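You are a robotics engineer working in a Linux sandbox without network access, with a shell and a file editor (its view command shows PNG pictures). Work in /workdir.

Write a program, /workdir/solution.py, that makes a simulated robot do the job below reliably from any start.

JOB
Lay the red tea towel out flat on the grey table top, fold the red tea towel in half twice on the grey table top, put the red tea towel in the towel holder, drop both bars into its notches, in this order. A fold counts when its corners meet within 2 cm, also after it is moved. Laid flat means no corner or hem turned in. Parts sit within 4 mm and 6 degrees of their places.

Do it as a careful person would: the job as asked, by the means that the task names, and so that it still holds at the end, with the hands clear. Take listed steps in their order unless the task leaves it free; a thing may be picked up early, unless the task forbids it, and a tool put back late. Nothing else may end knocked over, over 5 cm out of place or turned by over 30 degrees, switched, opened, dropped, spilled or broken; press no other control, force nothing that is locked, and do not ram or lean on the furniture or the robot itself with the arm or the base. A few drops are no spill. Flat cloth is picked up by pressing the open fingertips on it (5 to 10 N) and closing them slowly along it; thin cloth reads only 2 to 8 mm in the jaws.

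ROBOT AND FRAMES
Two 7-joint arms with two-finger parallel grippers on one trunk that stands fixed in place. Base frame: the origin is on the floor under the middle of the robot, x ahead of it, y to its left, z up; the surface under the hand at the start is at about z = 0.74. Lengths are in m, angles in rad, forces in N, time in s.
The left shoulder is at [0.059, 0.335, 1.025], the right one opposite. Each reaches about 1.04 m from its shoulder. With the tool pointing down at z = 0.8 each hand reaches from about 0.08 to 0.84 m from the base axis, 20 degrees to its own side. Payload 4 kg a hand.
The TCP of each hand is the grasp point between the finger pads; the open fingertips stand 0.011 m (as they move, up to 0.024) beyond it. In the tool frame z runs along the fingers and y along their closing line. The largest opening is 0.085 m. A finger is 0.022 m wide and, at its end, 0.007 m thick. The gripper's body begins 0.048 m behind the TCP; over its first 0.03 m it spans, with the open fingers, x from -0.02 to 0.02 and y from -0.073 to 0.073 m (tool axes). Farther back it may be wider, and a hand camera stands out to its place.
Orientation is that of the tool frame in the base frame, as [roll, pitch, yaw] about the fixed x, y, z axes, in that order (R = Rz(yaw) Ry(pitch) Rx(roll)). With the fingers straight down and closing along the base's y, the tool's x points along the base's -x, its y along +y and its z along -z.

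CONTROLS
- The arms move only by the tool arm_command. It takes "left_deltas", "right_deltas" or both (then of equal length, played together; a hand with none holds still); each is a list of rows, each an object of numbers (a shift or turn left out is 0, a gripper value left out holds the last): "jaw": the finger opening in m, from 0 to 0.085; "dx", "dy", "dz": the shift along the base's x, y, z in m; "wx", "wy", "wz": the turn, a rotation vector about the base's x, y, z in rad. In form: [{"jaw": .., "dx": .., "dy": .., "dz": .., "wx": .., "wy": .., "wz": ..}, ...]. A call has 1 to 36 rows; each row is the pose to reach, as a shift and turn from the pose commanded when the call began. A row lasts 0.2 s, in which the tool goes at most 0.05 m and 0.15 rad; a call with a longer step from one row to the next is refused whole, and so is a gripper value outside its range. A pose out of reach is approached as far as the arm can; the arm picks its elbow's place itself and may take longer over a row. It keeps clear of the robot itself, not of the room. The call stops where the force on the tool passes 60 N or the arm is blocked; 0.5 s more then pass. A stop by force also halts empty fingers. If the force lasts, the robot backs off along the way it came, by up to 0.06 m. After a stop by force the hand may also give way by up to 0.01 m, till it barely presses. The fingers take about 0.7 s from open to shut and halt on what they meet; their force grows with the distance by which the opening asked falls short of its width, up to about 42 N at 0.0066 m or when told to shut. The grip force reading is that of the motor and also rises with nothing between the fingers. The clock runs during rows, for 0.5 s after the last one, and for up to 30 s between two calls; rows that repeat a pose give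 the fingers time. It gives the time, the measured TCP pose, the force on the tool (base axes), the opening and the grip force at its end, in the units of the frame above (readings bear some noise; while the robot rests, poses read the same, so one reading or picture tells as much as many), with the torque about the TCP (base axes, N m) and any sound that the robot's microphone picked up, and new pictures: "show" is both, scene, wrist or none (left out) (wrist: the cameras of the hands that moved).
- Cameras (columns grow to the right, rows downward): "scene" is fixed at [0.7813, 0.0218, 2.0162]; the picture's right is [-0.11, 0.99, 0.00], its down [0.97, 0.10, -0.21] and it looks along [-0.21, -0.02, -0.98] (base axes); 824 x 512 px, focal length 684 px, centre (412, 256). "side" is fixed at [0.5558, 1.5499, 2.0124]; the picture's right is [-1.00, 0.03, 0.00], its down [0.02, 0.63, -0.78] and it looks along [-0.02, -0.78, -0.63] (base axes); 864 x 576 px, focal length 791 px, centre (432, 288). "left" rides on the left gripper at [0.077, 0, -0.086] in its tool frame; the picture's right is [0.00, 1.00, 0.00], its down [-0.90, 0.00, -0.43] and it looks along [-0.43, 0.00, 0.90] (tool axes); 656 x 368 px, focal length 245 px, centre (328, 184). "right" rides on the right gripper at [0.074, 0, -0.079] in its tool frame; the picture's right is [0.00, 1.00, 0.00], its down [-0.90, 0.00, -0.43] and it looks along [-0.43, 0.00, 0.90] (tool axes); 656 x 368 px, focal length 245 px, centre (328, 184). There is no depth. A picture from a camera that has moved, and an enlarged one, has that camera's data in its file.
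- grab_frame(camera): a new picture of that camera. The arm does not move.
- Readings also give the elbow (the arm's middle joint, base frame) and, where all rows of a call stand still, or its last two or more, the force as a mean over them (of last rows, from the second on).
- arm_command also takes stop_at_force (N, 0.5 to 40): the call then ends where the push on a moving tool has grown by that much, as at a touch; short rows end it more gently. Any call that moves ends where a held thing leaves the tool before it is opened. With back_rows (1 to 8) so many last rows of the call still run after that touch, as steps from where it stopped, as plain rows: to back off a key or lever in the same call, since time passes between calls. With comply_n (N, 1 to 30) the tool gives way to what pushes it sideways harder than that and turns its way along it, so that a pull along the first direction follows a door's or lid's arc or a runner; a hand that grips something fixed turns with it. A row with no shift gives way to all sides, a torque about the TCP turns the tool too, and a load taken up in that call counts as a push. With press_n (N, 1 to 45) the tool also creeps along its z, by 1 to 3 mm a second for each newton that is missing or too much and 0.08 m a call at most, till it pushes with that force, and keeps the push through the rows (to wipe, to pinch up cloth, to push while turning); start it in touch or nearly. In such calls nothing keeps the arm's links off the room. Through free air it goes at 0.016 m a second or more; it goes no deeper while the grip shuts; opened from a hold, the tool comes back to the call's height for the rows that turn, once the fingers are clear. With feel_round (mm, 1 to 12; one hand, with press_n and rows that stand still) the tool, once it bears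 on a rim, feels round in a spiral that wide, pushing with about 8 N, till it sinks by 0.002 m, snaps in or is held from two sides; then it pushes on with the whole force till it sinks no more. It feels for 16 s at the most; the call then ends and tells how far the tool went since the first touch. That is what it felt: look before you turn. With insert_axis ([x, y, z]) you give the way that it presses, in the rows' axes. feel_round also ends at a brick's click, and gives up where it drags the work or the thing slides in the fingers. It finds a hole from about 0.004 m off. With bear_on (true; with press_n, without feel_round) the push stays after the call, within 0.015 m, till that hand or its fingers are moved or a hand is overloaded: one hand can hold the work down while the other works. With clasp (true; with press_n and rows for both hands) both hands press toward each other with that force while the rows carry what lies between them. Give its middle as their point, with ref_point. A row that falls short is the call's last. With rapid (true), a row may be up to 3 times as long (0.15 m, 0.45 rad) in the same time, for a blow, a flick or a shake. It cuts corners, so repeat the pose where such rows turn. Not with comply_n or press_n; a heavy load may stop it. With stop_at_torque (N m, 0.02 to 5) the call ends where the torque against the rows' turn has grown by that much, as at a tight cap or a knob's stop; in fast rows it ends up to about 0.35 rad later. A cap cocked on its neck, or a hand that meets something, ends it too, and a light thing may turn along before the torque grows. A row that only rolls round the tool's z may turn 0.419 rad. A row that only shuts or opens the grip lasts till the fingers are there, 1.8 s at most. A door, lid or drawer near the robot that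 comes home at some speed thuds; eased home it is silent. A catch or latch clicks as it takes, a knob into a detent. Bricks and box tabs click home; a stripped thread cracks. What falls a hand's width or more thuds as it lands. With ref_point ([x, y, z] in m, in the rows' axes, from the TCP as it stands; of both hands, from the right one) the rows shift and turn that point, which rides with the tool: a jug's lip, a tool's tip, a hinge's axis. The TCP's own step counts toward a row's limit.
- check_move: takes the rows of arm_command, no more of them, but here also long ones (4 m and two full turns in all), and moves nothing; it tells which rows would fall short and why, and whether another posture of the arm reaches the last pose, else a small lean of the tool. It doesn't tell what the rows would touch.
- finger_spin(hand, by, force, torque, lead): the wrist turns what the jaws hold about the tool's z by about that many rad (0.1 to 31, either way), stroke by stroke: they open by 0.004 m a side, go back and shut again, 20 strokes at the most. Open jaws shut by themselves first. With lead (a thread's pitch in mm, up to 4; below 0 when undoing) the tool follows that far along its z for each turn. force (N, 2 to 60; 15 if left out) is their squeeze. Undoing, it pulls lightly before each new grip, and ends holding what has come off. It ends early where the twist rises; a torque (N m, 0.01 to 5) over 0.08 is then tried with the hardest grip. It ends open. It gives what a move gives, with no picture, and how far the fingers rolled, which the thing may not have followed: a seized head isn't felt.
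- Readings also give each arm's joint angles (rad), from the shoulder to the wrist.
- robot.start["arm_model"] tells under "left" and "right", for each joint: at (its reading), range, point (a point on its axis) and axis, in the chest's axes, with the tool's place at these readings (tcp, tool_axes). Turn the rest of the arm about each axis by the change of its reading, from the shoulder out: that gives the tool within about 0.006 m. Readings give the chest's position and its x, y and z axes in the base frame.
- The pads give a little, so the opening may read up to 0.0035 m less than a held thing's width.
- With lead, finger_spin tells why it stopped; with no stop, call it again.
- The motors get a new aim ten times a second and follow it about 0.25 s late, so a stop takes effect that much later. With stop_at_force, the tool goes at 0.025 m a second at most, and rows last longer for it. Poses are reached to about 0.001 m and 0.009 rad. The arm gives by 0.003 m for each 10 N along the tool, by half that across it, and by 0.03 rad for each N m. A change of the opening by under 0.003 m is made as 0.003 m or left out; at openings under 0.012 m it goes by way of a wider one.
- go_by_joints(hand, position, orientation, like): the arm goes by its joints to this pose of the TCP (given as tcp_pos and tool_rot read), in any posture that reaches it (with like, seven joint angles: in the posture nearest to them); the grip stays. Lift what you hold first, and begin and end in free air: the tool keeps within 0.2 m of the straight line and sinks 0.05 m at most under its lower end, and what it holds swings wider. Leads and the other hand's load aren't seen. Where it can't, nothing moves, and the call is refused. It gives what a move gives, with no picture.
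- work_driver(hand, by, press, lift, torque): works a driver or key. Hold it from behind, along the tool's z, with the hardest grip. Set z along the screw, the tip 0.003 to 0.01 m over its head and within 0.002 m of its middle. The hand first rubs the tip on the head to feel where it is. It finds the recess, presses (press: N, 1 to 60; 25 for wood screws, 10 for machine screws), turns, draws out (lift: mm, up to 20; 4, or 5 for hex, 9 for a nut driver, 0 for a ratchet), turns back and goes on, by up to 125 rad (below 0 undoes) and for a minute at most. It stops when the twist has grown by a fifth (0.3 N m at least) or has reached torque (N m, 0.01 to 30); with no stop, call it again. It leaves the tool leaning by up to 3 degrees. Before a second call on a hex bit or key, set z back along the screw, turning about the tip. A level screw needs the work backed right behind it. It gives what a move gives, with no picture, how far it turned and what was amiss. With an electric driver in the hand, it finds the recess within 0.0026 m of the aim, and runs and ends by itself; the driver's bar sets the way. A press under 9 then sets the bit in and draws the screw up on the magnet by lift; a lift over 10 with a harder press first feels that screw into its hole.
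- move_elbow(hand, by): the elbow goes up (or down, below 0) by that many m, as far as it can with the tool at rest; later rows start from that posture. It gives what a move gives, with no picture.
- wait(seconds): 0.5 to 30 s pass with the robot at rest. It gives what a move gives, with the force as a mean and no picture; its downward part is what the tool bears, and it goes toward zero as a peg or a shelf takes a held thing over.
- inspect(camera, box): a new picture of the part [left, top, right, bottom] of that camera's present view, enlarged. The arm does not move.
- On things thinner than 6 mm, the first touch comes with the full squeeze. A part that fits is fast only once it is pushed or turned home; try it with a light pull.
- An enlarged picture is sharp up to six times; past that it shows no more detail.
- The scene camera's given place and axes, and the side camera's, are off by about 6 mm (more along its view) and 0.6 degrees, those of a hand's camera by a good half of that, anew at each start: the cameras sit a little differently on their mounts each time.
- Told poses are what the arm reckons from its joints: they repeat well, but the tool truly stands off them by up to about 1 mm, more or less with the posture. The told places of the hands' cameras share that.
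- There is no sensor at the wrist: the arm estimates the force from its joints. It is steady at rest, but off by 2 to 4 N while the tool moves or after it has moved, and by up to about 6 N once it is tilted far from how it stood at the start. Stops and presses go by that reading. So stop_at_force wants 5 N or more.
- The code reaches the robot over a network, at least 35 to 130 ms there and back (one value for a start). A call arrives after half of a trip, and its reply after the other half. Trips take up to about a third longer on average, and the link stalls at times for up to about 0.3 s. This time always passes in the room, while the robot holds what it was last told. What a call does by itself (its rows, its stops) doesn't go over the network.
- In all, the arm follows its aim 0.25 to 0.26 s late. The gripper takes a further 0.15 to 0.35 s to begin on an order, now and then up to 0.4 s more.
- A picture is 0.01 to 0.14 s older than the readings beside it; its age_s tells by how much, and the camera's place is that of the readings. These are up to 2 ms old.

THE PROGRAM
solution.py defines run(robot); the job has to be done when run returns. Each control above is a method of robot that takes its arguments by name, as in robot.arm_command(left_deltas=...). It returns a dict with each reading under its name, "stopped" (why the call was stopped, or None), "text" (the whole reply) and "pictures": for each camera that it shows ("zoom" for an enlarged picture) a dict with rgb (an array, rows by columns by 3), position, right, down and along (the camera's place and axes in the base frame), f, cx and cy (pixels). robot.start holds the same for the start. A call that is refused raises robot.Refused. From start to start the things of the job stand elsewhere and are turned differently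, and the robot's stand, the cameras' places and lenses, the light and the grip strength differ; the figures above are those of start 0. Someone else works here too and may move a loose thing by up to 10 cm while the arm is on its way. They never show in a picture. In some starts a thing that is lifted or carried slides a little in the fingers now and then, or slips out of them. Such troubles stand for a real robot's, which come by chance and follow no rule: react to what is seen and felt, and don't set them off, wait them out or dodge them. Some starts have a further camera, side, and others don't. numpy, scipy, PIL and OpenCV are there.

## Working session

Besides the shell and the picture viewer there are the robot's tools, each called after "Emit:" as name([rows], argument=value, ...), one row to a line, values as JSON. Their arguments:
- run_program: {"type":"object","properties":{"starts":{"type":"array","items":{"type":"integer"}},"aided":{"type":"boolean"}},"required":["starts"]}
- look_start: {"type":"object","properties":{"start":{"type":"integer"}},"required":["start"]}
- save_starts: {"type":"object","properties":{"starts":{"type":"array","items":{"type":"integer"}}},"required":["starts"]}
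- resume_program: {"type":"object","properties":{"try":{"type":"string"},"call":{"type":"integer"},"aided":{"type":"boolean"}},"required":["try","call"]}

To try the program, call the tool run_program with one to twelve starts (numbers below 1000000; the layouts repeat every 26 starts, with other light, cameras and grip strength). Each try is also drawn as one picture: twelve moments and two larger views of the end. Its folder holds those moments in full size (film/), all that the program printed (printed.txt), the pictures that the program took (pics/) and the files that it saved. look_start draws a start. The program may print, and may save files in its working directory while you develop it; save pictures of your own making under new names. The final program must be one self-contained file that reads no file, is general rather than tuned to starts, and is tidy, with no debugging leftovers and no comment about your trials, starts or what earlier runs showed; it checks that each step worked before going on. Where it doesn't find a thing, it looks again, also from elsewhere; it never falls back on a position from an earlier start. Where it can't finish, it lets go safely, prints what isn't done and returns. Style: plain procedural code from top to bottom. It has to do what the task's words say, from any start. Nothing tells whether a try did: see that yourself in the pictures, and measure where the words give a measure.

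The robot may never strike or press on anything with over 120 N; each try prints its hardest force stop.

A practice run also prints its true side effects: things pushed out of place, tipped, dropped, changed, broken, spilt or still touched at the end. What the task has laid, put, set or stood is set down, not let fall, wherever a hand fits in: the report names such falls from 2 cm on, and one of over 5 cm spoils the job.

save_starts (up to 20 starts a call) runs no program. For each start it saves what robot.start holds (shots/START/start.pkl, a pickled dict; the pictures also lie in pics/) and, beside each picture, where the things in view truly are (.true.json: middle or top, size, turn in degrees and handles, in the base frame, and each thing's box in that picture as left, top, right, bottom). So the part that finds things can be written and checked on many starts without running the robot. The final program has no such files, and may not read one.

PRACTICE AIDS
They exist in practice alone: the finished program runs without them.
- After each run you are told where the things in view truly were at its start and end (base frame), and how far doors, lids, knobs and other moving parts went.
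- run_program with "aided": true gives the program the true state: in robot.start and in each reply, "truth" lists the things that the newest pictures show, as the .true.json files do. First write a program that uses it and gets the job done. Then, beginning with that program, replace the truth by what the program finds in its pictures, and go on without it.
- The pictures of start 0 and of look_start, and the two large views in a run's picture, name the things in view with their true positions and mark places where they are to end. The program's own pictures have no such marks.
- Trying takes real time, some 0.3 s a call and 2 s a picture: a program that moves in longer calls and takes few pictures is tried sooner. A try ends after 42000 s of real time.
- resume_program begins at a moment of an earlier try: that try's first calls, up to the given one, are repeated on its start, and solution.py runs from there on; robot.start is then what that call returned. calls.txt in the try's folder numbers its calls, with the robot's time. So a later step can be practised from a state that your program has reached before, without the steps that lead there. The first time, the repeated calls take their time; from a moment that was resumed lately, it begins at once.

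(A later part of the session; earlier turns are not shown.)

```bash
cd /workdir; cat cloth.py
```

```text
# ---------------------------------------------------------------- handling cloth

def finger_short(jaw):
    """How far the open fingertips stay behind the place of the shut ones."""
    return 0.013 * (jaw / 0.085) ** 2.3


def level_lean(hand, xy, yaw):
    """A lean about the closing line that reaches xy, so that both fingertips meet the table together."""
    return reach_lean(hand, at(xy, 0.0), way=along(yaw), most=0.5)


def level_yaw(hand, xy, closing, **choice):
    """The yaw for a pinch along closing, turned as little as the reach asks."""
    for by in sorted(np.arange(-1.5, 1.51, 0.1), key=abs):
        yaw = pick_yaw(hand, at(xy, 0.0), along(heading(closing) + by), **choice)
        if level_lean(hand, xy, yaw) is not None:
            return yaw
    return pick_yaw(hand, at(xy, 0.0), across(xy - SHOULDER[hand][:2]), **choice)


def side_yaw(hand):
    """The yaw at which the hand's camera stands toward the other hand."""
    return math.pi - SIDE[hand] * math.pi / 2


def zone_view(pics, height=0.002):
    table = S["table"]
    return cloth_view(pics, np.array([table["near"] - 0.03, table["middle"] - 0.42]), np.array([table["far"], table["left"] + 0.03]), height)


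def survey_pictures(x=None):
    """Looks at the free part of the table with both hands' cameras."""
    table = S["table"]
    x = table["front"] + 0.13 if x is None else x
    return list(look({h: {**over(h, np.array([x, table["middle"] + SIDE[h] * 0.16]), side_yaw(h), 0.47), "jaw": 0.085} for h in HANDS}).values())


def survey():
    pics = survey_pictures()
    view = zone_view(pics)
    show("survey", view, find_tips(view) if view else (), pics=pics); st("survey")
    return view and {**view, "pics": pics}


def close_look(aims):
    """Looks closely at a tip with each hand, (tip, yaw) for each, and gives the tips as seen from there."""
    pics = look({h: {**over(h, t["point"] + 0.02 * t["inward"], yaw, 0.225, 0.24), "jaw": 0.07} for h, (t, yaw) in aims.items()})
    found = {}
    for hand, (tip, _) in aims.items():
        view = cloth_view([pics[hand]], tip["point"] - 0.14, tip["point"] + 0.14)
        tips = find_tips(view) if view else []
        show("close" + hand[0], view, tips, pics=[pics[hand]])
        tips = [t for t in tips if norm(t["point"] - tip["point"]) < 0.035 and t["inward"] @ tip["inward"] > 0.5]
        if tips:
            found[hand] = min(tips, key=lambda t: norm(t["point"] - tip["point"]))
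        elif view is not None and np.min(np.linalg.norm(view["outline"][view["free"]] - tip["point"], axis=1), initial=1.0) < 0.012:
            found[hand] = tip
        else:
            raise Retry("the towel is not where it was")
    return found


def find_mount(pics, xy):
    """The shift and turn of a hand's camera at which its pictures of the spread towel round xy agree best."""
    x, y = np.meshgrid(*(np.arange(c - 0.18, c + 0.18, 0.003) for c in xy), indexing="ij")
    grid = np.stack([x, y, np.full_like(x, TOP + 0.002)], -1)
    doubt, fix = np.array([0.004, 0.004, 0.012, 0.006, 0.006, 0.006]), np.zeros(6)

    def misfit(fix, blur, shown=None):
        rgb, seen = map(np.array, zip(*(sample(remounted(pic, fix * doubt), grid) for pic in pics)))
        shown = ndimage.binary_erosion(seen, np.ones((1, 4 * blur + 1, 4 * blur + 1))) if shown is None else shown
        red = ndimage.gaussian_filter(np.log((rgb[..., 0] + 6) / (rgb[..., 1] + 6)), (0, blur, blur))
        return (red - (red * shown).sum(0) / np.maximum(shown.sum(0), 1))[shown], shown

    for blur in (4, 4, 4, 3, 3, 2, 2, 1, 1, 1, 1):
        error, shown = misfit(fix, blur)
        slopes = np.array([(misfit(fix + 0.1 * step, blur, shown)[0] - error) / 0.1 for step in np.eye(6)])
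        weighted = slopes / (error.var() + error ** 2) / (60 * blur ** 2)
        fix = fix - np.linalg.solve(weighted @ slopes.T + np.eye(6), weighted @ error + fix)
    log("mount", (fix * doubt).round(4).tolist(), float(error.std()))
    return fix * doubt if np.abs(fix).max() < 4 else np.zeros(6)


def calibrate(view):
    """Finds how the hands' cameras sit on their mounts, from pictures of the spread towel at several yaws and heights."""
    spots = {h: view["middle"] + [0.0, SIDE[h] * 0.16] for h in HANDS}
    shots = [look({h: over(h, spots[h], side_yaw(h) + SIDE[h] * by, height, 0.2) for h in HANDS})
             for by, height in ((0.0, 0.26), (math.pi / 2, 0.3), (math.pi, 0.26), (math.pi, 0.44), (math.pi / 2, 0.44))]
    pickle.dump((shots, view["pics"], spots), open("calib.pkl", "wb"))
    S["mount"] = {h: find_mount([shot[h] for shot in shots] + [pic], spots[h]) for h, pic in zip(HANDS, view["pics"])}
    S["calibrated"] = True


def edge_from(view, origin, way, band=0.03):
    """How far the outline lies from origin along way."""
    line = view["outline"] - origin
    far = line @ way
    far = far[(np.abs(line @ across(way)) < band) & (far > 0)]
    return float(np.median(far)) if len(far) else 0.0


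def outline_box(view, way):
    """The rectangle that fits the outline, its length about along way, and how far the outline falls short of it or spills over it."""
    angle = math.radians(cv2.minAreaRect(view["outline"].astype(np.float32))[2])
    way, middle = along(heading(way) + wrap(angle - heading(way), math.pi / 2)), view["middle"]
    for _ in range(3):
        ahead, behind = (edge_from(view, middle, s * way, 0.06) for s in (1, -1))
        length, middle = ahead + behind, middle + way * (ahead - behind) / 2
        cuts = [middle + s * way * 0.33 * length for s in (1, -1)]
        sides = np.array([[edge_from(view, cut, s * across(way), 0.12 * length) for s in (1, -1)] for cut in cuts])
        cuts = [cut + across(way) * (left - right) / 2 for cut, (left, right) in zip(cuts, sides)]
        middle, way, breadth = np.mean(cuts, 0), unit(cuts[0] - cuts[1]), sides.sum() / 2
    own = (view["outline"] - middle) @ np.array([way, across(way)]).T
    out = np.max(np.abs(own) - [length / 2, breadth / 2], axis=1)
    blunt = [np.min(np.linalg.norm(own - [u * length / 2, v * breadth / 2], axis=1)) for u in (-1, 1) for v in (-1, 1)]
    box = {"middle": middle, "way": way, "length": length, "breadth": breadth, "short": max(-out.min(), 0.7 * max(blunt)), "spill": out.max()}
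    log("box", middle, round(math.degrees(heading(way)), 1), *(round(float(box[k]), 4) for k in ("length", "breadth", "short", "spill")), np.array(blunt), np.ptp(own, axis=0), "free", float(view["free"].mean()))
    return box


def measure(view, height):
    """Looks at both ends of the spread towel from close above; gives the rectangle that fits it."""
    box = outline_box(view, [0.0, 1.0])
    by = heading(box["way"]) - math.pi / 2
    pics = look({h: over(h, box["middle"] + SIDE[h] * box["way"] * 0.2, side_yaw(h) + by, 0.27, 0.2) for h in HANDS})
    pics = view["pics"] + list(pics.values())
    view = zone_view(pics, height)
    if view is None:
        raise Retry("the towel is not where it was")
    show("measure", view, pics=pics); log("gaps", gaps())
    return outline_box(view, box["way"])


def pinch(jobs, push=7, outer=-0.012, leans=None):
    """Presses open fingers down, the outer one so far inside the cloth's edge, and shuts them. A job is (edge, inward, depth, yaw)."""
    goals, paths = {}, {}
    for hand, (edge, inward, depth, yaw) in jobs.items():
        gap = depth - outer
        closing = across(along(yaw)) * np.sign(across(along(yaw)) @ inward)
        xy = edge + inward * depth - closing * gap / 2
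        lean = reach_lean(hand, at(xy, 0.0), leans[hand] if leans else (0.0, 0.0), way=along(yaw), most=0.5)
        lean = reach_lean(hand, at(xy, 0.0)) if lean is None else lean
        if lean is None:
            raise Retry("out of reach")
        low = 0.007 - finger_short(gap) + 0.011 * math.sin(norm(lean))
        goals[hand] = [{"tip": at(xy, 0.06), "yaw": yaw, "lean": lean, "jaw": gap}, {"tip": at(xy, 0.018)}, {"tip": at(xy, low)}]
        paths[hand] = [{"jaw": gap * k, "shift": np.r_[closing * gap * (1 - k) / 2, 0.0]} for k in [1.0] * 5 + list(np.linspace(1, 0, 8)[1:]) + [0.0]]
    move(goals, speed=0.18)
    play({h: [{**S[h], "jaw": row["jaw"], "tip": S[h]["tip"] + row["shift"]} for row in path] for h, path in paths.items()}, press_n=push)
    for h in jobs: jaws(h, "shut")
    st("shut")
    return all(width(hand) > 0.0016 for hand in jobs)


def check_hold(*hands):
    for hand in hands:
        if not holds(hand):
            raise Retry("the %s hand is empty" % hand)


def let_go(hands=HANDS, jaw=0.04):
    """Opens the hands where they are and lifts them clear."""
    move({h: [{"jaw": jaw}, {}, {}, {}, {"tip": at(S[h]["tip"], max(0.1, S[h]["tip"][2] - TOP))}] for h in hands})


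def put_down():
    """Draws whatever cloth still hangs from the hands well onto the table, and lets go."""
    hands = [h for h in HANDS if holds(h) and S[h]["tip"][2] > TOP + 0.05]
    if len(hands) == 1:
        hand, table = hands[0], S["table"]
        move({OTHER[hand]: [{"jaw": 0.04}, {"tip": S[OTHER[hand]]["tip"] + [0.0, -SIDE[hand] * 0.1, 0.08]}, park(OTHER[hand], table["middle"])]})
        move({hand: [{"tip": at([table["front"] + x, table["middle"]], z), "lean": (0.0, 0.0)} for x, z in ((0.1, 0.55), (0.2, 0.2), (0.3, 0.04))]})
    elif hands:
        shift = at([S["table"]["front"] + 0.25, S["table"]["middle"]], 0.04) - (S["left"]["tip"] + S["right"]["tip"]) / 2
        move({h: [{"tip": S[h]["tip"] + shift * [0.5, 1.0, 0.0]}, {"tip": S[h]["tip"] + shift}] for h in HANDS})
    let_go()


def pull_taut(most):
    """Draws the hands apart along y until the cloth pulls; gives the span."""
    span = abs(S["left"]["tip"][1] - S["right"]["tip"][1])
    if most > span:
        move({h: {"tip": S[h]["tip"] + [0.0, SIDE[h] * (most - span) / 2, 0.0]} for h in HANDS}, speed=0.025, stop_at_force=5)
    check_hold(*HANDS)
    return norm(tip_of("left") - tip_of("right"))


def pair(x, height, span, y=None, **more):
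    """Goals for two hands that hold a line along y."""
    y = S["table"]["middle"] if y is None else y
    return {h: {"tip": at([x, y + SIDE[h] * span / 2], height), **more} for h in HANDS}


def together(*pairs):
    return {h: [p[h] for p in pairs] for h in HANDS}


def tip_yaw(hand, tip):
    """The yaw that pinches a tip so that the cloth will face the other hand at yaw pi, and how far reach turns it aside."""
    middle = heading(at(tip["point"], 0.0) - SHOULDER[hand]) + math.pi
    for by in sorted(np.arange(-3.1, 3.11, 0.1), key=abs):
        yaw = middle + wrap(heading(tip["inward"]) - SIDE[hand] * math.pi / 2 + by - middle)
        if abs(yaw - middle) < math.pi - 0.25 and level_lean(hand, tip["point"], yaw) is not None:
            return yaw, abs(by)
    return middle, math.pi


def take_tip(hand, tip):
    """Pinches a tip of the towel along its middle line."""
    for depth in (0.04, 0.046, 0.052):
        tip = close_look({hand: (tip, tip_yaw(hand, tip)[0])})[hand]
        if pinch({hand: (tip["point"], tip["inward"], depth, tip_yaw(hand, tip)[0])}):
            return
        log("weak tip")
        let_go([hand])
    raise Retry("a tip of the towel cannot be pinched")


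def park(hand, y):
    """The goal where a hand waits while the other one works round y."""
    y = SIDE[hand] * max(SIDE[hand] * y + 0.33, 0.1)
    return {"tip": at([S["table"]["front"] + 0.02, y], 0.25), "lean": (0.0, 0.0), "yaw": math.pi}


def draw_in(span, length, end, low=0.01, y=None):
    """Lets the held cloth hang beyond the table's near edge and draws it in over that edge, until the hands are at x = end."""
    near = S["table"]["near"]
    legs = [pair(x, z, span, y) for x, z in ((near - 0.04, length + 0.04), (near - 0.04, max(0.08, length - 0.13)), (near + 0.04, 0.065),
                                               (near + 0.13, max(low, 0.028)), (end - 0.01, max(low, 0.016)), (end, low))]
    for leg in legs:
        for hand in HANDS:
            leg[hand]["lean"] = (0.0, 0.0)
    move(together(*legs[:2]), speed=0.2); st("over")
    check_hold(*HANDS)
    move(together(*legs[2:]), speed=0.17)
    check_hold(*HANDS); st("laid")


def take_lowest(holder):
    """Hangs the towel from one hand, draws it in over the table's edge and takes its free end with the other hand."""
    near, middle = S["table"]["near"], S["table"]["middle"]
    taker, side = OTHER[holder], SIDE[holder]
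    y = np.clip(0.0, middle - 0.15, middle + 0.15)
    move({holder: [{"tip": at(S[holder]["tip"], 0.2), "lean": (0.0, 0.0)}, {"tip": at([near + 0.12, y], 0.6), "yaw": side_yaw(holder)}],
          taker: park(taker, y)})
    check_hold(holder); st("hang")
    move({holder: [{"tip": at([near - 0.07, y], 0.6)}, {"tip": at([near - 0.07, y], 0.4)}]}, speed=0.2); st("over")
    spot = np.array([near + 0.12, y + side * 0.03])
    reply = move({holder: [{"tip": at([near + 0.1, y + side * 0.03], 0.3)}, {"tip": at([near + 0.43, y + side * 0.15], 0.3)}, {}],
                  taker: [{}, {"yaw": side_yaw(holder), "jaw": 0.06}, over(taker, spot, side_yaw(holder), 0.307)]}, speed=0.2, show="wrist")
    check_hold(holder); st("strip")
    view = zone_view([reply["pictures"][taker]])
    tips = find_tips(view) if view else []
    show("strip", view, tips, pics=[reply["pictures"][taker]])
    if not tips:
        raise Retry("no free end")
    take_tip(taker, max(tips, key=lambda t: norm(t["point"] - S[holder]["tip"][:2]) + 0.04 * t["clean"]))


def stretch(lifter, height, slack, most):
    """Raises both hands with the cloth between them and pulls it taut; gives the span."""
    hang = pair(S["table"]["near"] + 0.08, height, slack, lean=(0.0, 0.0), yaw=math.pi)
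    move({lifter: [{"tip": at(S[lifter]["tip"], 0.08)}, hang[lifter]], OTHER[lifter]: [{}, hang[OTHER[lifter]]]})
    return pull_taut(most) - 0.007


def lay_diagonal(lifter):
    """Lays the towel down doubled along the line between the hands. Gives the hand at which the upper layer's long hem ends."""
    table = S["table"]
    span = stretch(lifter, 0.33, 0.4, 0.6)
    log("diagonal span", span); st("taut")
    end = max(table["near"] + 0.33, 0.62)
    draw_in(span, 0.29, end, 0.045, table["middle"] + 0.015)
    if span < 0.5:
        return None
    pics = [grab(hand) for hand in HANDS]
    view = zone_view(pics)
    spots = [np.array([end - x, table["middle"] + 0.015 + y]) for x in (0.06, 0.1) for y in (-0.1, -0.05, 0.0, 0.05, 0.1)]
    twist = sum(weave_match(view, spot, [0.0, 1.0]) for spot in spots) if view else 0j
    show("twist", view, marks=spots, pics=pics); log("twist", twist)
    return "left" if twist.imag < 0 else "right"


def hand_over(hand):
    """Sets one hand's end of the towel down and lifts that hand."""
    move({hand: {"tip": at(S[hand]["tip"][:2] - [0.0, SIDE[hand] * 0.025], 0.014)}}, speed=0.1)
    let_go([hand])


def take_peak(hand):
    """Takes the corner of the upper layer that lies on this hand's side; False if no flat corner is there."""
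    held = S[OTHER[hand]]["tip"][:2]
    spot = held + [-0.26, SIDE[hand] * 0.39]
    yaw = side_yaw(OTHER[hand])
    pic = look({hand: {**over(hand, spot, yaw, 0.357), "jaw": 0.07}})[hand]
    view = zone_view([pic])
    tips = find_tips(view) if view else []
    show("peak", view, tips, pics=[pic])
    tips = [t for t in tips if norm(t["point"] - spot) < 0.1 and t["angle"] < 2.0 and t["weave"] > 0.3]
    if tips:
        take_tip(hand, max(tips, key=lambda t: norm(t["point"] - held)))
    return bool(tips)


def open_out(view, tips):
    """Finds a diagonal by letting the towel hang, goes on from there to a long hem, and lays the towel down from that."""
    def merit(choice):
        hand, tip = choice
        return (0.5 * tip["clean"] + tip["plain"] - tip["bulk"] + 4 * norm(tip["point"] - view["middle"]) + 1.5 * tip["point"][0]
                - 0.7 * tip_yaw(hand, tip)[1] - norm(tip["point"] - SHOULDER[hand][:2]))

    holder, tip = max(((h, t) for h in HANDS for t in tips), key=merit)
    move({OTHER[holder]: park(OTHER[holder], tip["point"][1])})
    take_tip(holder, tip)
    for _ in range(3):
        take_lowest(holder)
        keeper = lay_diagonal(OTHER[holder])
        holder = keeper or OTHER[holder]
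        hand_over(OTHER[holder])
        if keeper and take_peak(OTHER[holder]):
            span = stretch(OTHER[holder], 0.39, 0.38, LONG)
            log("hem span", span); st("taut")
            draw_in(span, SHORT, S["table"]["front"] + SHORT - 0.015, 0.014)
            break
    let_go()


def long_hems(view, tips):
    """The pairs of corners, the left one first, that a straight long hem joins."""
    pairs = []
    for a, b in zip(tips, tips[1:] + tips[:1]):
        a, b = sorted((a, b), key=lambda t: -t["point"][1])
        way = unit(a["point"] - b["point"])
        hem = np.linspace(a["point"], b["point"], 12)
        straight = all(np.min(np.linalg.norm(view["outline"] - p, axis=1)) < 0.045 for p in hem)
        square = all(1.2 < t["angle"] < 2.05 and t["weave"] > 0.3 for t in (a, b))
        if straight and square and way[1] > 0.75 and LONG - 0.06 < norm(a["point"] - b["point"]) < LONG + 0.025:
            pairs.append((a, b))
    return pairs


def lay_from_hem(ends, deeper):
    """Takes a long hem by its corners, lets the towel hang from it, and draws it in over the table's edge."""
    way = unit(ends[0]["point"] - ends[1]["point"])
    inward = across(way) * np.sign(across(way) @ ends[0]["inward"])
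    yaws = {h: side_yaw(h) + heading(way) - math.pi / 2 for h in HANDS}
    tips = close_look({h: (t, yaws[h]) for h, t in zip(HANDS, ends)})
    if not pinch({h: (t["point"] - SIDE[h] * P["inset"][int(h == "right")] * way, inward, P["depth"][int(h == "right")] + deeper, yaws[h]) for h, t in tips.items()}):
        raise Retry("the hem is not firmly held")
    span = norm(S["left"]["tip"] - S["right"]["tip"])
    hang = pair(S["table"]["near"] + 0.08, SHORT + 0.04, span - 0.004)
    for hand in HANDS:
        hang[hand].update(yaw=side_yaw(hand), lean=(0.0, 0.0))
    move(together({h: {"tip": at(S[h]["tip"], 0.06)} for h in HANDS}, hang))
    check_hold(*HANDS)
    draw_in(span - 0.002, SHORT, S["table"]["front"] + SHORT - 0.02, 0.008)
    if inward[0] > 0:
        move({h: [{"jaw": 0.04, "tip": S[h]["tip"] + [0.018, 0.0, 0.0]}, {}, {}, {}, {"tip": S[h]["tip"] + [0.055, 0.0, 0.0]}] for h in HANDS}, speed=0.08)
    let_go()


def is_flat(box):
    return box["length"] > LONG - 0.016 and box["breadth"] > SHORT + 0.003 and box["short"] < 0.012 and box["spill"] < 0.012


def lay_flat():
    """Works on the towel until it lies flat with its long hems along y; gives the rectangle that fits it."""
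    lays = 0
    for _ in range(P["tries"]):
        try:
            view = survey()
            if view is None:
                raise Trouble("the towel is not found")
            spread = view["area"] / (LONG * SHORT)
            log("spread", spread)
            if spread > 0.8 and not S["calibrated"]:
                calibrate(view)
                continue
            if spread > 0.92 and is_flat(box := measure(view, 0.002)) and lays > 0:
                return box
            tips = find_tips(view)
            hems = long_hems(view, tips)
            log("hems", [(a["point"].round(3).tolist(), b["point"].round(3).tolist()) for a, b in hems])
            if hems and lays < (4 if spread > 0.8 else 1):
                lays += 1
                lay_from_hem(min(hems, key=lambda e: e[0]["point"][0] + e[1]["point"][0]), 0.003 * (lays - 1))
            else:
                lays = 0
                open_out(view, tips)
        except Retry as why:
            log("again:", why)
            put_down()
    raise Trouble("the towel does not lie flat")
```

```bash
cd /workdir; cat fold.py main.py dev.py; cat solution.py; cat runs/028_start18/solution.py
```

```text
# ---------------------------------------------------------------- folding

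def pinch_ridge(spots, yaws, leans, gap=0.034, push=8):
    """Presses both fingertips of each hand on the cloth and shuts them evenly, so that a ridge rises at its spot."""
    goals = {}
    for hand, xy in spots.items():
        lean = reach_lean(hand, at(xy, 0.0), leans[hand], way=along(yaws[hand]), most=0.5)
        if lean is None:
            raise Retry("out of reach")
        low = 0.008 - finger_short(gap) + 0.011 * math.sin(norm(lean))
        goals[hand] = [{"tip": at(xy, 0.06), "yaw": yaws[hand], "lean": lean, "jaw": gap}, {"tip": at(xy, 0.02)}, {"tip": at(xy, low)}]
    move(goals, speed=0.18)
    play({h: [{**S[h], "jaw": gap * k} for k in [1.0] * 6 + list(np.linspace(1, 0, 8)[1:]) + [0.0]] for h in spots}, press_n=push)
    for h in spots: jaws(h, "shut")
    st("shut")
    check_hold(*spots)


def first_fold(box):
    """Lifts the flat towel by its long middle line, so that it hangs doubled, and draws it in over the table's edge."""
    middle, way = box["middle"], box["way"]
    spots = {h: middle + SIDE[h] * way * (box["length"] / 2 - 0.016) for h in HANDS}
    yaws = {h: pick_yaw(h, at(spots[h], 0.0), across(way), near=side_yaw(h)) for h in HANDS}
    pinch_ridge(spots, yaws, dict.fromkeys(HANDS, (0.0, 0.0)))
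    span = norm(S["left"]["tip"] - S["right"]["tip"])
    hang = pair(middle[0], 0.21, span - 0.006)
    for hand in HANDS:
        hang[hand]["yaw"] = side_yaw(hand)
    move(hang, speed=0.15); st("hang")
    draw_in(span - 0.003, SHORT / 2, S["table"]["front"] + SHORT / 2 - 0.01)
    let_go(jaw=0.03)


def abreast(stations, yaws, span):
    """Goals for two close hands that carry a short edge through stations (xy, height, course), leant apart as far as they need."""
    def goal(xy, height, course, leans):
        left = across(along(course))
        return {h: {"tip": at(xy + SIDE[h] * left * span / 2, height), "yaw": yaws[h] + course, "lean": -SIDE[h] * left * lean, "jaw": 0.0}
                for h, lean in zip(HANDS, leans)}

    def cost(station, leans):
        gap = clearance({h: between(h, state, state, 0.0) for h, state in goal(*station, leans).items()})
        return norm(leans) + 0.3 * norm(leans - last) + 50 * max(0.0, 0.022 - gap)

    legs, last = [], np.array([norm(S[h]["lean"]) for h in HANDS])
    for station in stations:
        last = min((np.array([a, b]) for a in np.arange(0.1, 0.65, 0.1) for b in np.arange(0.1, 0.65, 0.1)), key=lambda leans: cost(station, leans))
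        legs.append(goal(*station, last))
    log("leans", np.array([[norm(leg[h]["lean"]) for leg in legs] for h in HANDS]))
    return legs


def second_fold(box):
    """Lifts the doubled towel by its short middle line and draws it in over the table's edge, on a curve toward the holder."""
    middle, way, near = box["middle"], box["way"], S["table"]["near"]
    outer = "left" if middle[1] > -0.04 else "right"
    inner, out = OTHER[outer], -across(way)
    spots = {outer: middle + out * (box["breadth"] / 2 - 0.018), inner: middle - out * (box["breadth"] / 2 - P["in2"])}
    yaws = {h: pick_yaw(h, at(spots[h], 0.0), way, near=math.pi) for h in HANDS}
    leans = {outer: -out * 0.15, inner: out * 0.3}
    move({outer: {"tip": at(spots[outer], 0.12), "yaw": yaws[outer], "lean": leans[outer], "jaw": 0.04},
          inner: {"tip": at(spots[inner] - SIDE[outer] * way * 0.12, 0.12), "yaw": yaws[inner], "lean": leans[inner], "jaw": 0.04}})
    pinch_ridge(spots, yaws, leans, gap=P["gap2"])
    span = norm(S["left"]["tip"] - S["right"]["tip"]) - 0.003
    course = wrap(heading(spots["left"] - spots["right"]) - math.pi / 2)
    entry = np.array([near, max(S["table"]["right"] + 0.33, -0.05)])
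    start = (spots["left"] + spots["right"]) / 2
    stations = [(start + part * (entry + [0.08, 0.0] - start), min(0.3, 0.12 + 0.6 * part), course * (1 - part)) for part in np.linspace(0.0, 1.0, 5)]
    stations += [(entry + [x, 0.0], height, 0.0) for x, height in ((-0.035, 0.29), (-0.035, 0.15), (0.04, 0.11))]
    stations += [(entry + [0.1, -0.15] + 0.15 * across(along(c)), 0.1 + 0.02 * c, c) for c in np.linspace(0.0, -math.pi / 4, 4)]
    stations += [(stations[-1][0] + run * along(-math.pi / 4), height, -math.pi / 4) for run, height in ((0.055, 0.045), (0.1, 0.02), (0.115, 0.012))]
    legs = abreast(stations, {h: yaws[h] - course for h in HANDS}, span)
    for part in (legs[:5], legs[5:7], legs[7:]):
        move(together(*part), speed=0.15); st("fold2")
        check_hold(*HANDS)
    let_go(jaw=0.03)
    move({"left": {"tip": at([S["table"]["front"] + 0.05, max(S["table"]["middle"] + 0.25, 0.2)], 0.25), "lean": (0.0, 0.0)}})
    return stations[-1][0] - along(-math.pi / 4) * LONG / 4, along(-math.pi / 4)


def see_stack(middle, way, base=0.0):
    """Looks at the twice folded towel from above; gives the rectangle that fits it."""
    for _ in range(3):
        pic = look({"right": {**over("right", middle, heading(way) + 1.5 * math.pi, 0.32, 0.2), "jaw": 0.085}})["right"]
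        view = cloth_view([pic], middle - 0.3, middle + 0.3, base + 0.008)
        if view is None:
            break
        show("stack", view, pics=[pic]); log("gaps", gaps())
        if view["free"].all() and norm(view["middle"] - middle) < 0.04:
            return outline_box(view, way)
        middle = view["middle"]
    raise Retry("the towel is not where it was")


def trail(hold, course, end, down):
    """Points (xy, course) on which to lead the towel, like a trailer, until it lies straight along down behind end."""
    axle, path = hold - 0.17 * along(course), []
    while (end - hold) @ along(down) > 0 and len(path) < 250:
        wish = down - math.atan((axle - end) @ across(along(down)) / 0.12)
        hold = hold + 0.005 * along(course + np.clip(2.5 * wrap(wish - course), -0.9, 0.9))
        course += wrap(heading(hold - axle) - course)
        axle = hold - 0.17 * along(course)
        path.append((hold, course))
    return path[::-6][::-1]


def into_holder(box):
    """Takes the folded towel by the middle of its fold and leads it over the holder's side wall, its open end trailing."""
    way, holder = box["way"], S["holder"]
    down = holder[2] - math.pi / 2
    if not pinch({"right": (box["middle"] + way * box["length"] / 2, -way, P["cdepth"], heading(way) + 1.5 * math.pi)}):
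        raise Retry("the folded towel is not firmly held")
    end = holder[:2] + along(down) * (LONG / 4 - 0.035)
    path = trail(S["right"]["tip"][:2], heading(way), end, down)
    goals = []
    for i, (xy, course) in enumerate(path):
        height = min(0.03 * (i + 1.5), np.interp(norm(end - xy), [0.0, 0.03, 0.12, 0.2], [0.024, 0.035, 0.065, P["carry"]]))
        goals.append({"tip": at(xy, height), "yaw": course + 1.5 * math.pi, "lean": (0.0, 0.0)})
    cuts = [0, len(goals) - 12, len(goals) - 7, len(goals)]
    for a, b in zip(cuts, cuts[1:]):
        move({"right": goals[a:b]}, speed=0.12); st("carry"); log("gaps", gaps())
        if P["snaps"]: zoom("scene", S["right"]["tip"] + [0, 0.1, -0.04], 0.22, "carry")
        check_hold("right")
    let_go(["right"], jaw=0.03)
# ---------------------------------------------------------------- the job

def find_holder():
    """Finds the holder roughly in the first pictures, or else in new ones with the hands moved aside."""
    pics = [S["now"]["pictures"][name] for name in ("scene", "right", "left")]
    for y in (0.45, 0.15, None):
        for pic in pics:
            if (pose := rough_holder(pic, *EVERYWHERE)) is not None:
                return pose
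        if y is not None:
            pics = list(look({h: {"tip": at([0.4, SIDE[h] * y], 0.4), "yaw": math.pi} for h in HANDS}).values()) + [grab("scene")]
    raise Trouble("the holder is not found")


def table_edges(pics):
    x, y = S["holder"][:2]
    return np.array([table_edge(pics, (0.12, y + 0.26), (x - 0.1, y + 0.7), 0, 1),
                     table_edge(pics, (x - 0.2, y + 0.55), (x + 0.25, y + 1.0), 1, -1)], float)


def set_zone(near, left, right):
    S["table"] = {"near": near, "front": max(near + 0.035, 0.37), "far": near + 0.69, "left": left, "right": right,
                  "middle": max((left + right) / 2, right + LONG / 2 + 0.025)}


def find_zone(scene):
    """Finds the table's near and left edges and the room that holder and bars leave; an edge counts once two looks agree on it."""
    x, y = S["holder"][:2]
    seen = [table_edges([scene])]
    near, left = np.where(np.isnan(seen[0]), (x - 0.3, y + 0.8), seen[0])
    set_zone(near, left, y + HOLDER[1] / 2)
    edges = np.full(2, np.nan)
    for step in (0.1, 0.03, 0.17, 0.0):
        seen.append(table_edges(survey_pictures(S["table"]["front"] + step)))
        edges = np.where(np.isnan(edges) & (np.abs(seen[-1] - seen[:-1]) < 0.035).any(0), seen[-1], edges)
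        log("edges", seen[0], seen[-1])
        if not np.isnan(edges).any():
            break
    else:
        raise Trouble("the table's edges are not found")
    xy = S["holder"][:2] - [0.12, 0.0]
    pic = look({"right": over("right", xy, math.pi, 0.47)})["right"]
    pose = rough_holder(pic, xy - 0.4, xy + 0.4)
    S["holder"] = S["holder"] if pose is None else pose
    ends = [bar[1] + abs(math.sin(bar[2])) * BAR / 2 for bar in rough_bars(pic, xy - 0.4, xy + 0.4)]
    set_zone(*edges, max([p[1] for p in box_corners(S["holder"], HOLDER, 0.0)] + ends))
    log("zone", {k: round(float(v), 3) for k, v in S["table"].items()}, S["holder"], np.array(ends))
import time, pickle, os, re
T0=time.time()
START=int(re.search(r'start(\d+)',os.getcwd()).group(1)) if 'start' in os.getcwd() else -1
def log(*a):
    with open('log.txt','a') as f: print(*[np.round(x,3).tolist() if isinstance(x,np.ndarray) else round(x,4) if isinstance(x,float) else x for x in a],file=f)
def begin(robot):
    S['robot']=robot; note(robot.start)
    for h in HANDS: read_hand(h)
    S['cams']=dict(robot.start.get('pictures') or {})
def cam(name):
    if name not in S['cams']:
        S['cams'][name]=note(S['robot'].grab_frame(camera=name))['pictures'][name]
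    return S['cams'][name]
def thing(name,key=None):
    return [t for t in S['truth'] if t['name']==name and (key is None or key in t)]
def tc(): return np.array(thing('red tea towel')[0]['own_corners'])
def st(tag):
    n=S['now']; t=thing('red tea towel') if 'truth' in S else None
    log(f"[{tag}] t={n['time_s']} real={time.time()-T0:.0f}", *(f"{h[0]}:{np.round(tip_of(h),3).tolist()} y{math.degrees(S[h]['yaw']):.0f} w={n[h+'_width']} F={n[h+'_contact_force']}" for h in HANDS))
    if t and tag[0]!='_': log('      ',t[0]['own_corners'],t[0]['lies_open'],t[0]['top_z'], {k:v for k,v in t[0].items() if k not in ('name','centre','corners','top_z','own_corners','lies_open','box')} or '')
NS=[0]
def keep(tag,rgb):
    NS[0]+=1; cv2.imwrite(f'v{NS[0]:02d}_{tag}.jpg',np.clip(rgb,0,255).astype(np.uint8)[...,::-1],[cv2.IMWRITE_JPEG_QUALITY,90])
def zoom(name,c,r,tag=None):
    if name=='side' and 'side' not in S['cams']: name='scene'
    pic=cam(name); u=project(pic,c); k=pic['f']*r/((np.array(c)-pic['position'])@pic['along']); h,w=pic['rgb'].shape[:2]
    b=[max(0,u[0]-k*w/h),max(0,u[1]-k),min(w,u[0]+k*w/h),min(h,u[1]+k)]
    try: p=note(S['robot'].inspect(camera=name,box=[int(x) for x in b]))['pictures']['zoom']
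    except Exception as e: log('zoom failed',e); return None
    if tag: keep(tag,p['rgb'])
    return p
def snap(name,tag=None):
    p=note(S['robot'].grab_frame(camera=name))['pictures'][name]
    if tag: keep(tag,p['rgb'])
    return p
def draw(view,tips=(),marks=()):
    im=np.ascontiguousarray(np.clip(view['rgb'],0,255).astype(np.uint8)); im[~view['known']]//=3
    P=lambda p:tuple(int(round(x)) for x in ((np.asarray(p)[:2]-view['low'])/view['cell'])[::-1])
    for p,f in zip(view['outline'][::2],view['free'][::2]): cv2.circle(im,P(p),0,(0,255,0) if f else (255,0,255))
    for t in tips:
        for e in t['edges']: cv2.line(im,P(t['point']),P(t['point']+0.03*e),(0,0,255),1)
        cv2.putText(im,f"{math.degrees(t['angle']):.0f} b{t['blunt']*1000:.0f} w{t['weave']:.1f} {t['runs'][0]*100:.0f}/{t['runs'][1]*100:.0f}",(min(P(t['point'])[0],im.shape[1]-140),P(t['point'])[1]),0,0.45,(0,255,255) if t['clean'] else (255,255,0),1)
    for m in marks: cv2.circle(im,P(m),4,(0,255,255),1)
    return im
def show(tag,view,tips=(),marks=(),pics=None):
    if view is None: log('no view',tag); return
    if 'truth' in S and thing('red tea towel'): marks=list(marks)+list(tc())
    keep(tag,draw(view,tips,marks))
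    if pics: pickle.dump((pics,S.get('truth')),open(f'v{NS[0]:02d}_{tag}.pkl','wb'))
def jaws(h,tag):
    if not P.get('jaws'): return
    p=note(S['robot'].inspect(camera=h,box=[228,150,428,262]))['pictures']['zoom']; keep(tag+h[0],p['rgb'])
P=dict(tries=7,carry=0.09,gap2=0.04,inset1=0.014,short1=0.024,leanf=0.15,leann=0.3,inset2=0.025,depth2=0.042,outer2=0.008,short2=0.034,hem=0.034,over1=0.0,land1=0.012,open1=0.04,sweep1=0.0,side=0.035,over2=0.0,push2=8,land2=0.018,open2=0.05,sweep2=0.0,jaws=0,rounds=4,snaps=0,sweep=1,until=170,lays=1)
def set_table(tb):
    near=tb[0]-0.345
    S['table']=dict(right=tb[1]-0.134,near=near,far=tb[0]+0.345,left=tb[1]+0.499,middle=tb[1]+0.183,front=max(near+0.035,0.37))
def gaps():
    if 'truth' not in S or not thing('red tea towel'): return ''
    c=tc(); return np.round([norm(c[i]-c[j]) for i,j in ((0,1),(3,2),(0,3),(1,2),(0,2),(1,3))],3)
def truth_of(name):
    return [(t['centre'],t['yaw'],t.get('tilt')) for t in thing(name,'centre')] if 'truth' in S else ''
def dump(tag,pic):
    pickle.dump((pic,S.get('truth')),open(f'v{NS[0]:02d}_{tag}.pkl','wb'))
def restore(robot,folder,jaws=None):
    import ast
    S['robot']=robot; note(robot.start); S['cams']={}
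    for h in HANDS:
        read_hand(h); S[h]['jaw']=0.0 if width(h)<0.012 else None
    lines=open(f'/workdir/runs/{folder}/log.txt').read().split('\n')
    z=[l for l in lines if l.startswith('zone')][0]
    S['table']=ast.literal_eval(z[5:z.index('}')+1]); S['holder']=np.array(ast.literal_eval(z[z.index('}')+2:z.index(']')+1]))
    m=[np.array(ast.literal_eval(l[6:l.index(']')+1])) for l in lines if l.startswith('mount')]
    if m: S['mount']=dict(zip(HANDS,m)); S['calibrated']=True
    with open('log.txt','a') as f:
        print(z,file=f)
        for l in lines:
            if l.startswith('mount'): print(l,file=f)
for f in ('core','find','cloth','fold','bars','main','dev'): exec(open(f'/workdir/{f}.py').read())
def run(robot):
    begin(robot)
    for y,outer in ((0.18,'left'),(-0.18,'right')):
        inner=OTHER[outer]; yaw={outer:math.pi,inner:2*math.pi if inner=='right' else 0.0}
        move({h:{'tip':at([0.45,SIDE[h]*0.22],0.2),'lean':(0,0),'yaw':math.pi} for h in HANDS})
        move({inner:{'tip':at([0.4,0.0],0.2)},outer:{'tip':at([0.62,SIDE[outer]*0.3],0.2)}})
        move({inner:{'yaw':yaw[inner],'jaw':0.03},outer:{'jaw':0.03}})
        for a,b in ((0,0),(0.1,0.1),(0,0.2),(0.15,0.15),(0.1,0.3),(-0.2,0.5)):
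            move({outer:{'tip':at([0.63,y],0.15),'lean':(-a,0)},inner:{'tip':at([0.41,y],0.15),'lean':(b,0)}})
            rows=[{'dx':0.005*k} for k in range(1,31)]
            r=robot.check_move(**{inner+'_deltas':rows})
            gaps_=[round(clearance({outer:S[outer],inner:{**S[inner],'tip':S[inner]['tip']+[0.22-s,0,0]}}),3) for s in (0.14,0.13,0.12)]
            log(y,a,b,gaps_,r['text'][:230].replace('\n',' '))
        if y>0:
            move({outer:{'tip':at([0.63,y],0.15),'lean':(-0.1,0)},inner:{'tip':at([0.47,y],0.15),'lean':(0.1,0)}})
            zoom('side',at([0.55,y],0.28),0.2,'hands')
        move({inner:{'tip':at([0.4,0.0],0.2),'lean':(0,0)},outer:{'tip':at([0.62,SIDE[outer]*0.3],0.2),'lean':(0,0)}})
        move({inner:{'yaw':math.pi}})
for f in ('core','find','cloth','fold','bars','main','dev'): exec(open(f'/workdir/{f}.py').read())
def run(robot):
    begin(robot); P.update(carry=0.07,gap2=0.06,in2=0.028,tries=5)
    a,b,c={7:((45,45),(34,26),25),11:((14,14),(26,26),25),4:((45,70),(34,34),40),9:((14,14),(26,22),25),13:((30,30),(28,28),30),18:((60,60),(28,28),30)}[START]
    P.update(inset=np.array(a)/1000,depth=np.array(b)/1000,cdepth=c/1000)
    try:
        S['holder']=find_holder(); find_zone(robot.start['pictures']['scene'])
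        box=lay_flat(); log('FLAT')
        first_fold(box); log('FOLD1')
        box=measure(survey(),0.004)
        guess=second_fold(box); log('FOLD2')
        see_holder()
        box=see_stack(*guess); st('stack'); zoom('side',at(box['middle'],0),0.13,'stack')
        into_holder(box); log('IN')
        see_stack(S['holder'][:2],along(S['holder'][2]-math.pi/2),0.008); st('in')
    except (Trouble,Retry) as why: log('TROUBLE',why)
    st('end'); log('gaps',gaps(),truth_of('towel holder'))
```

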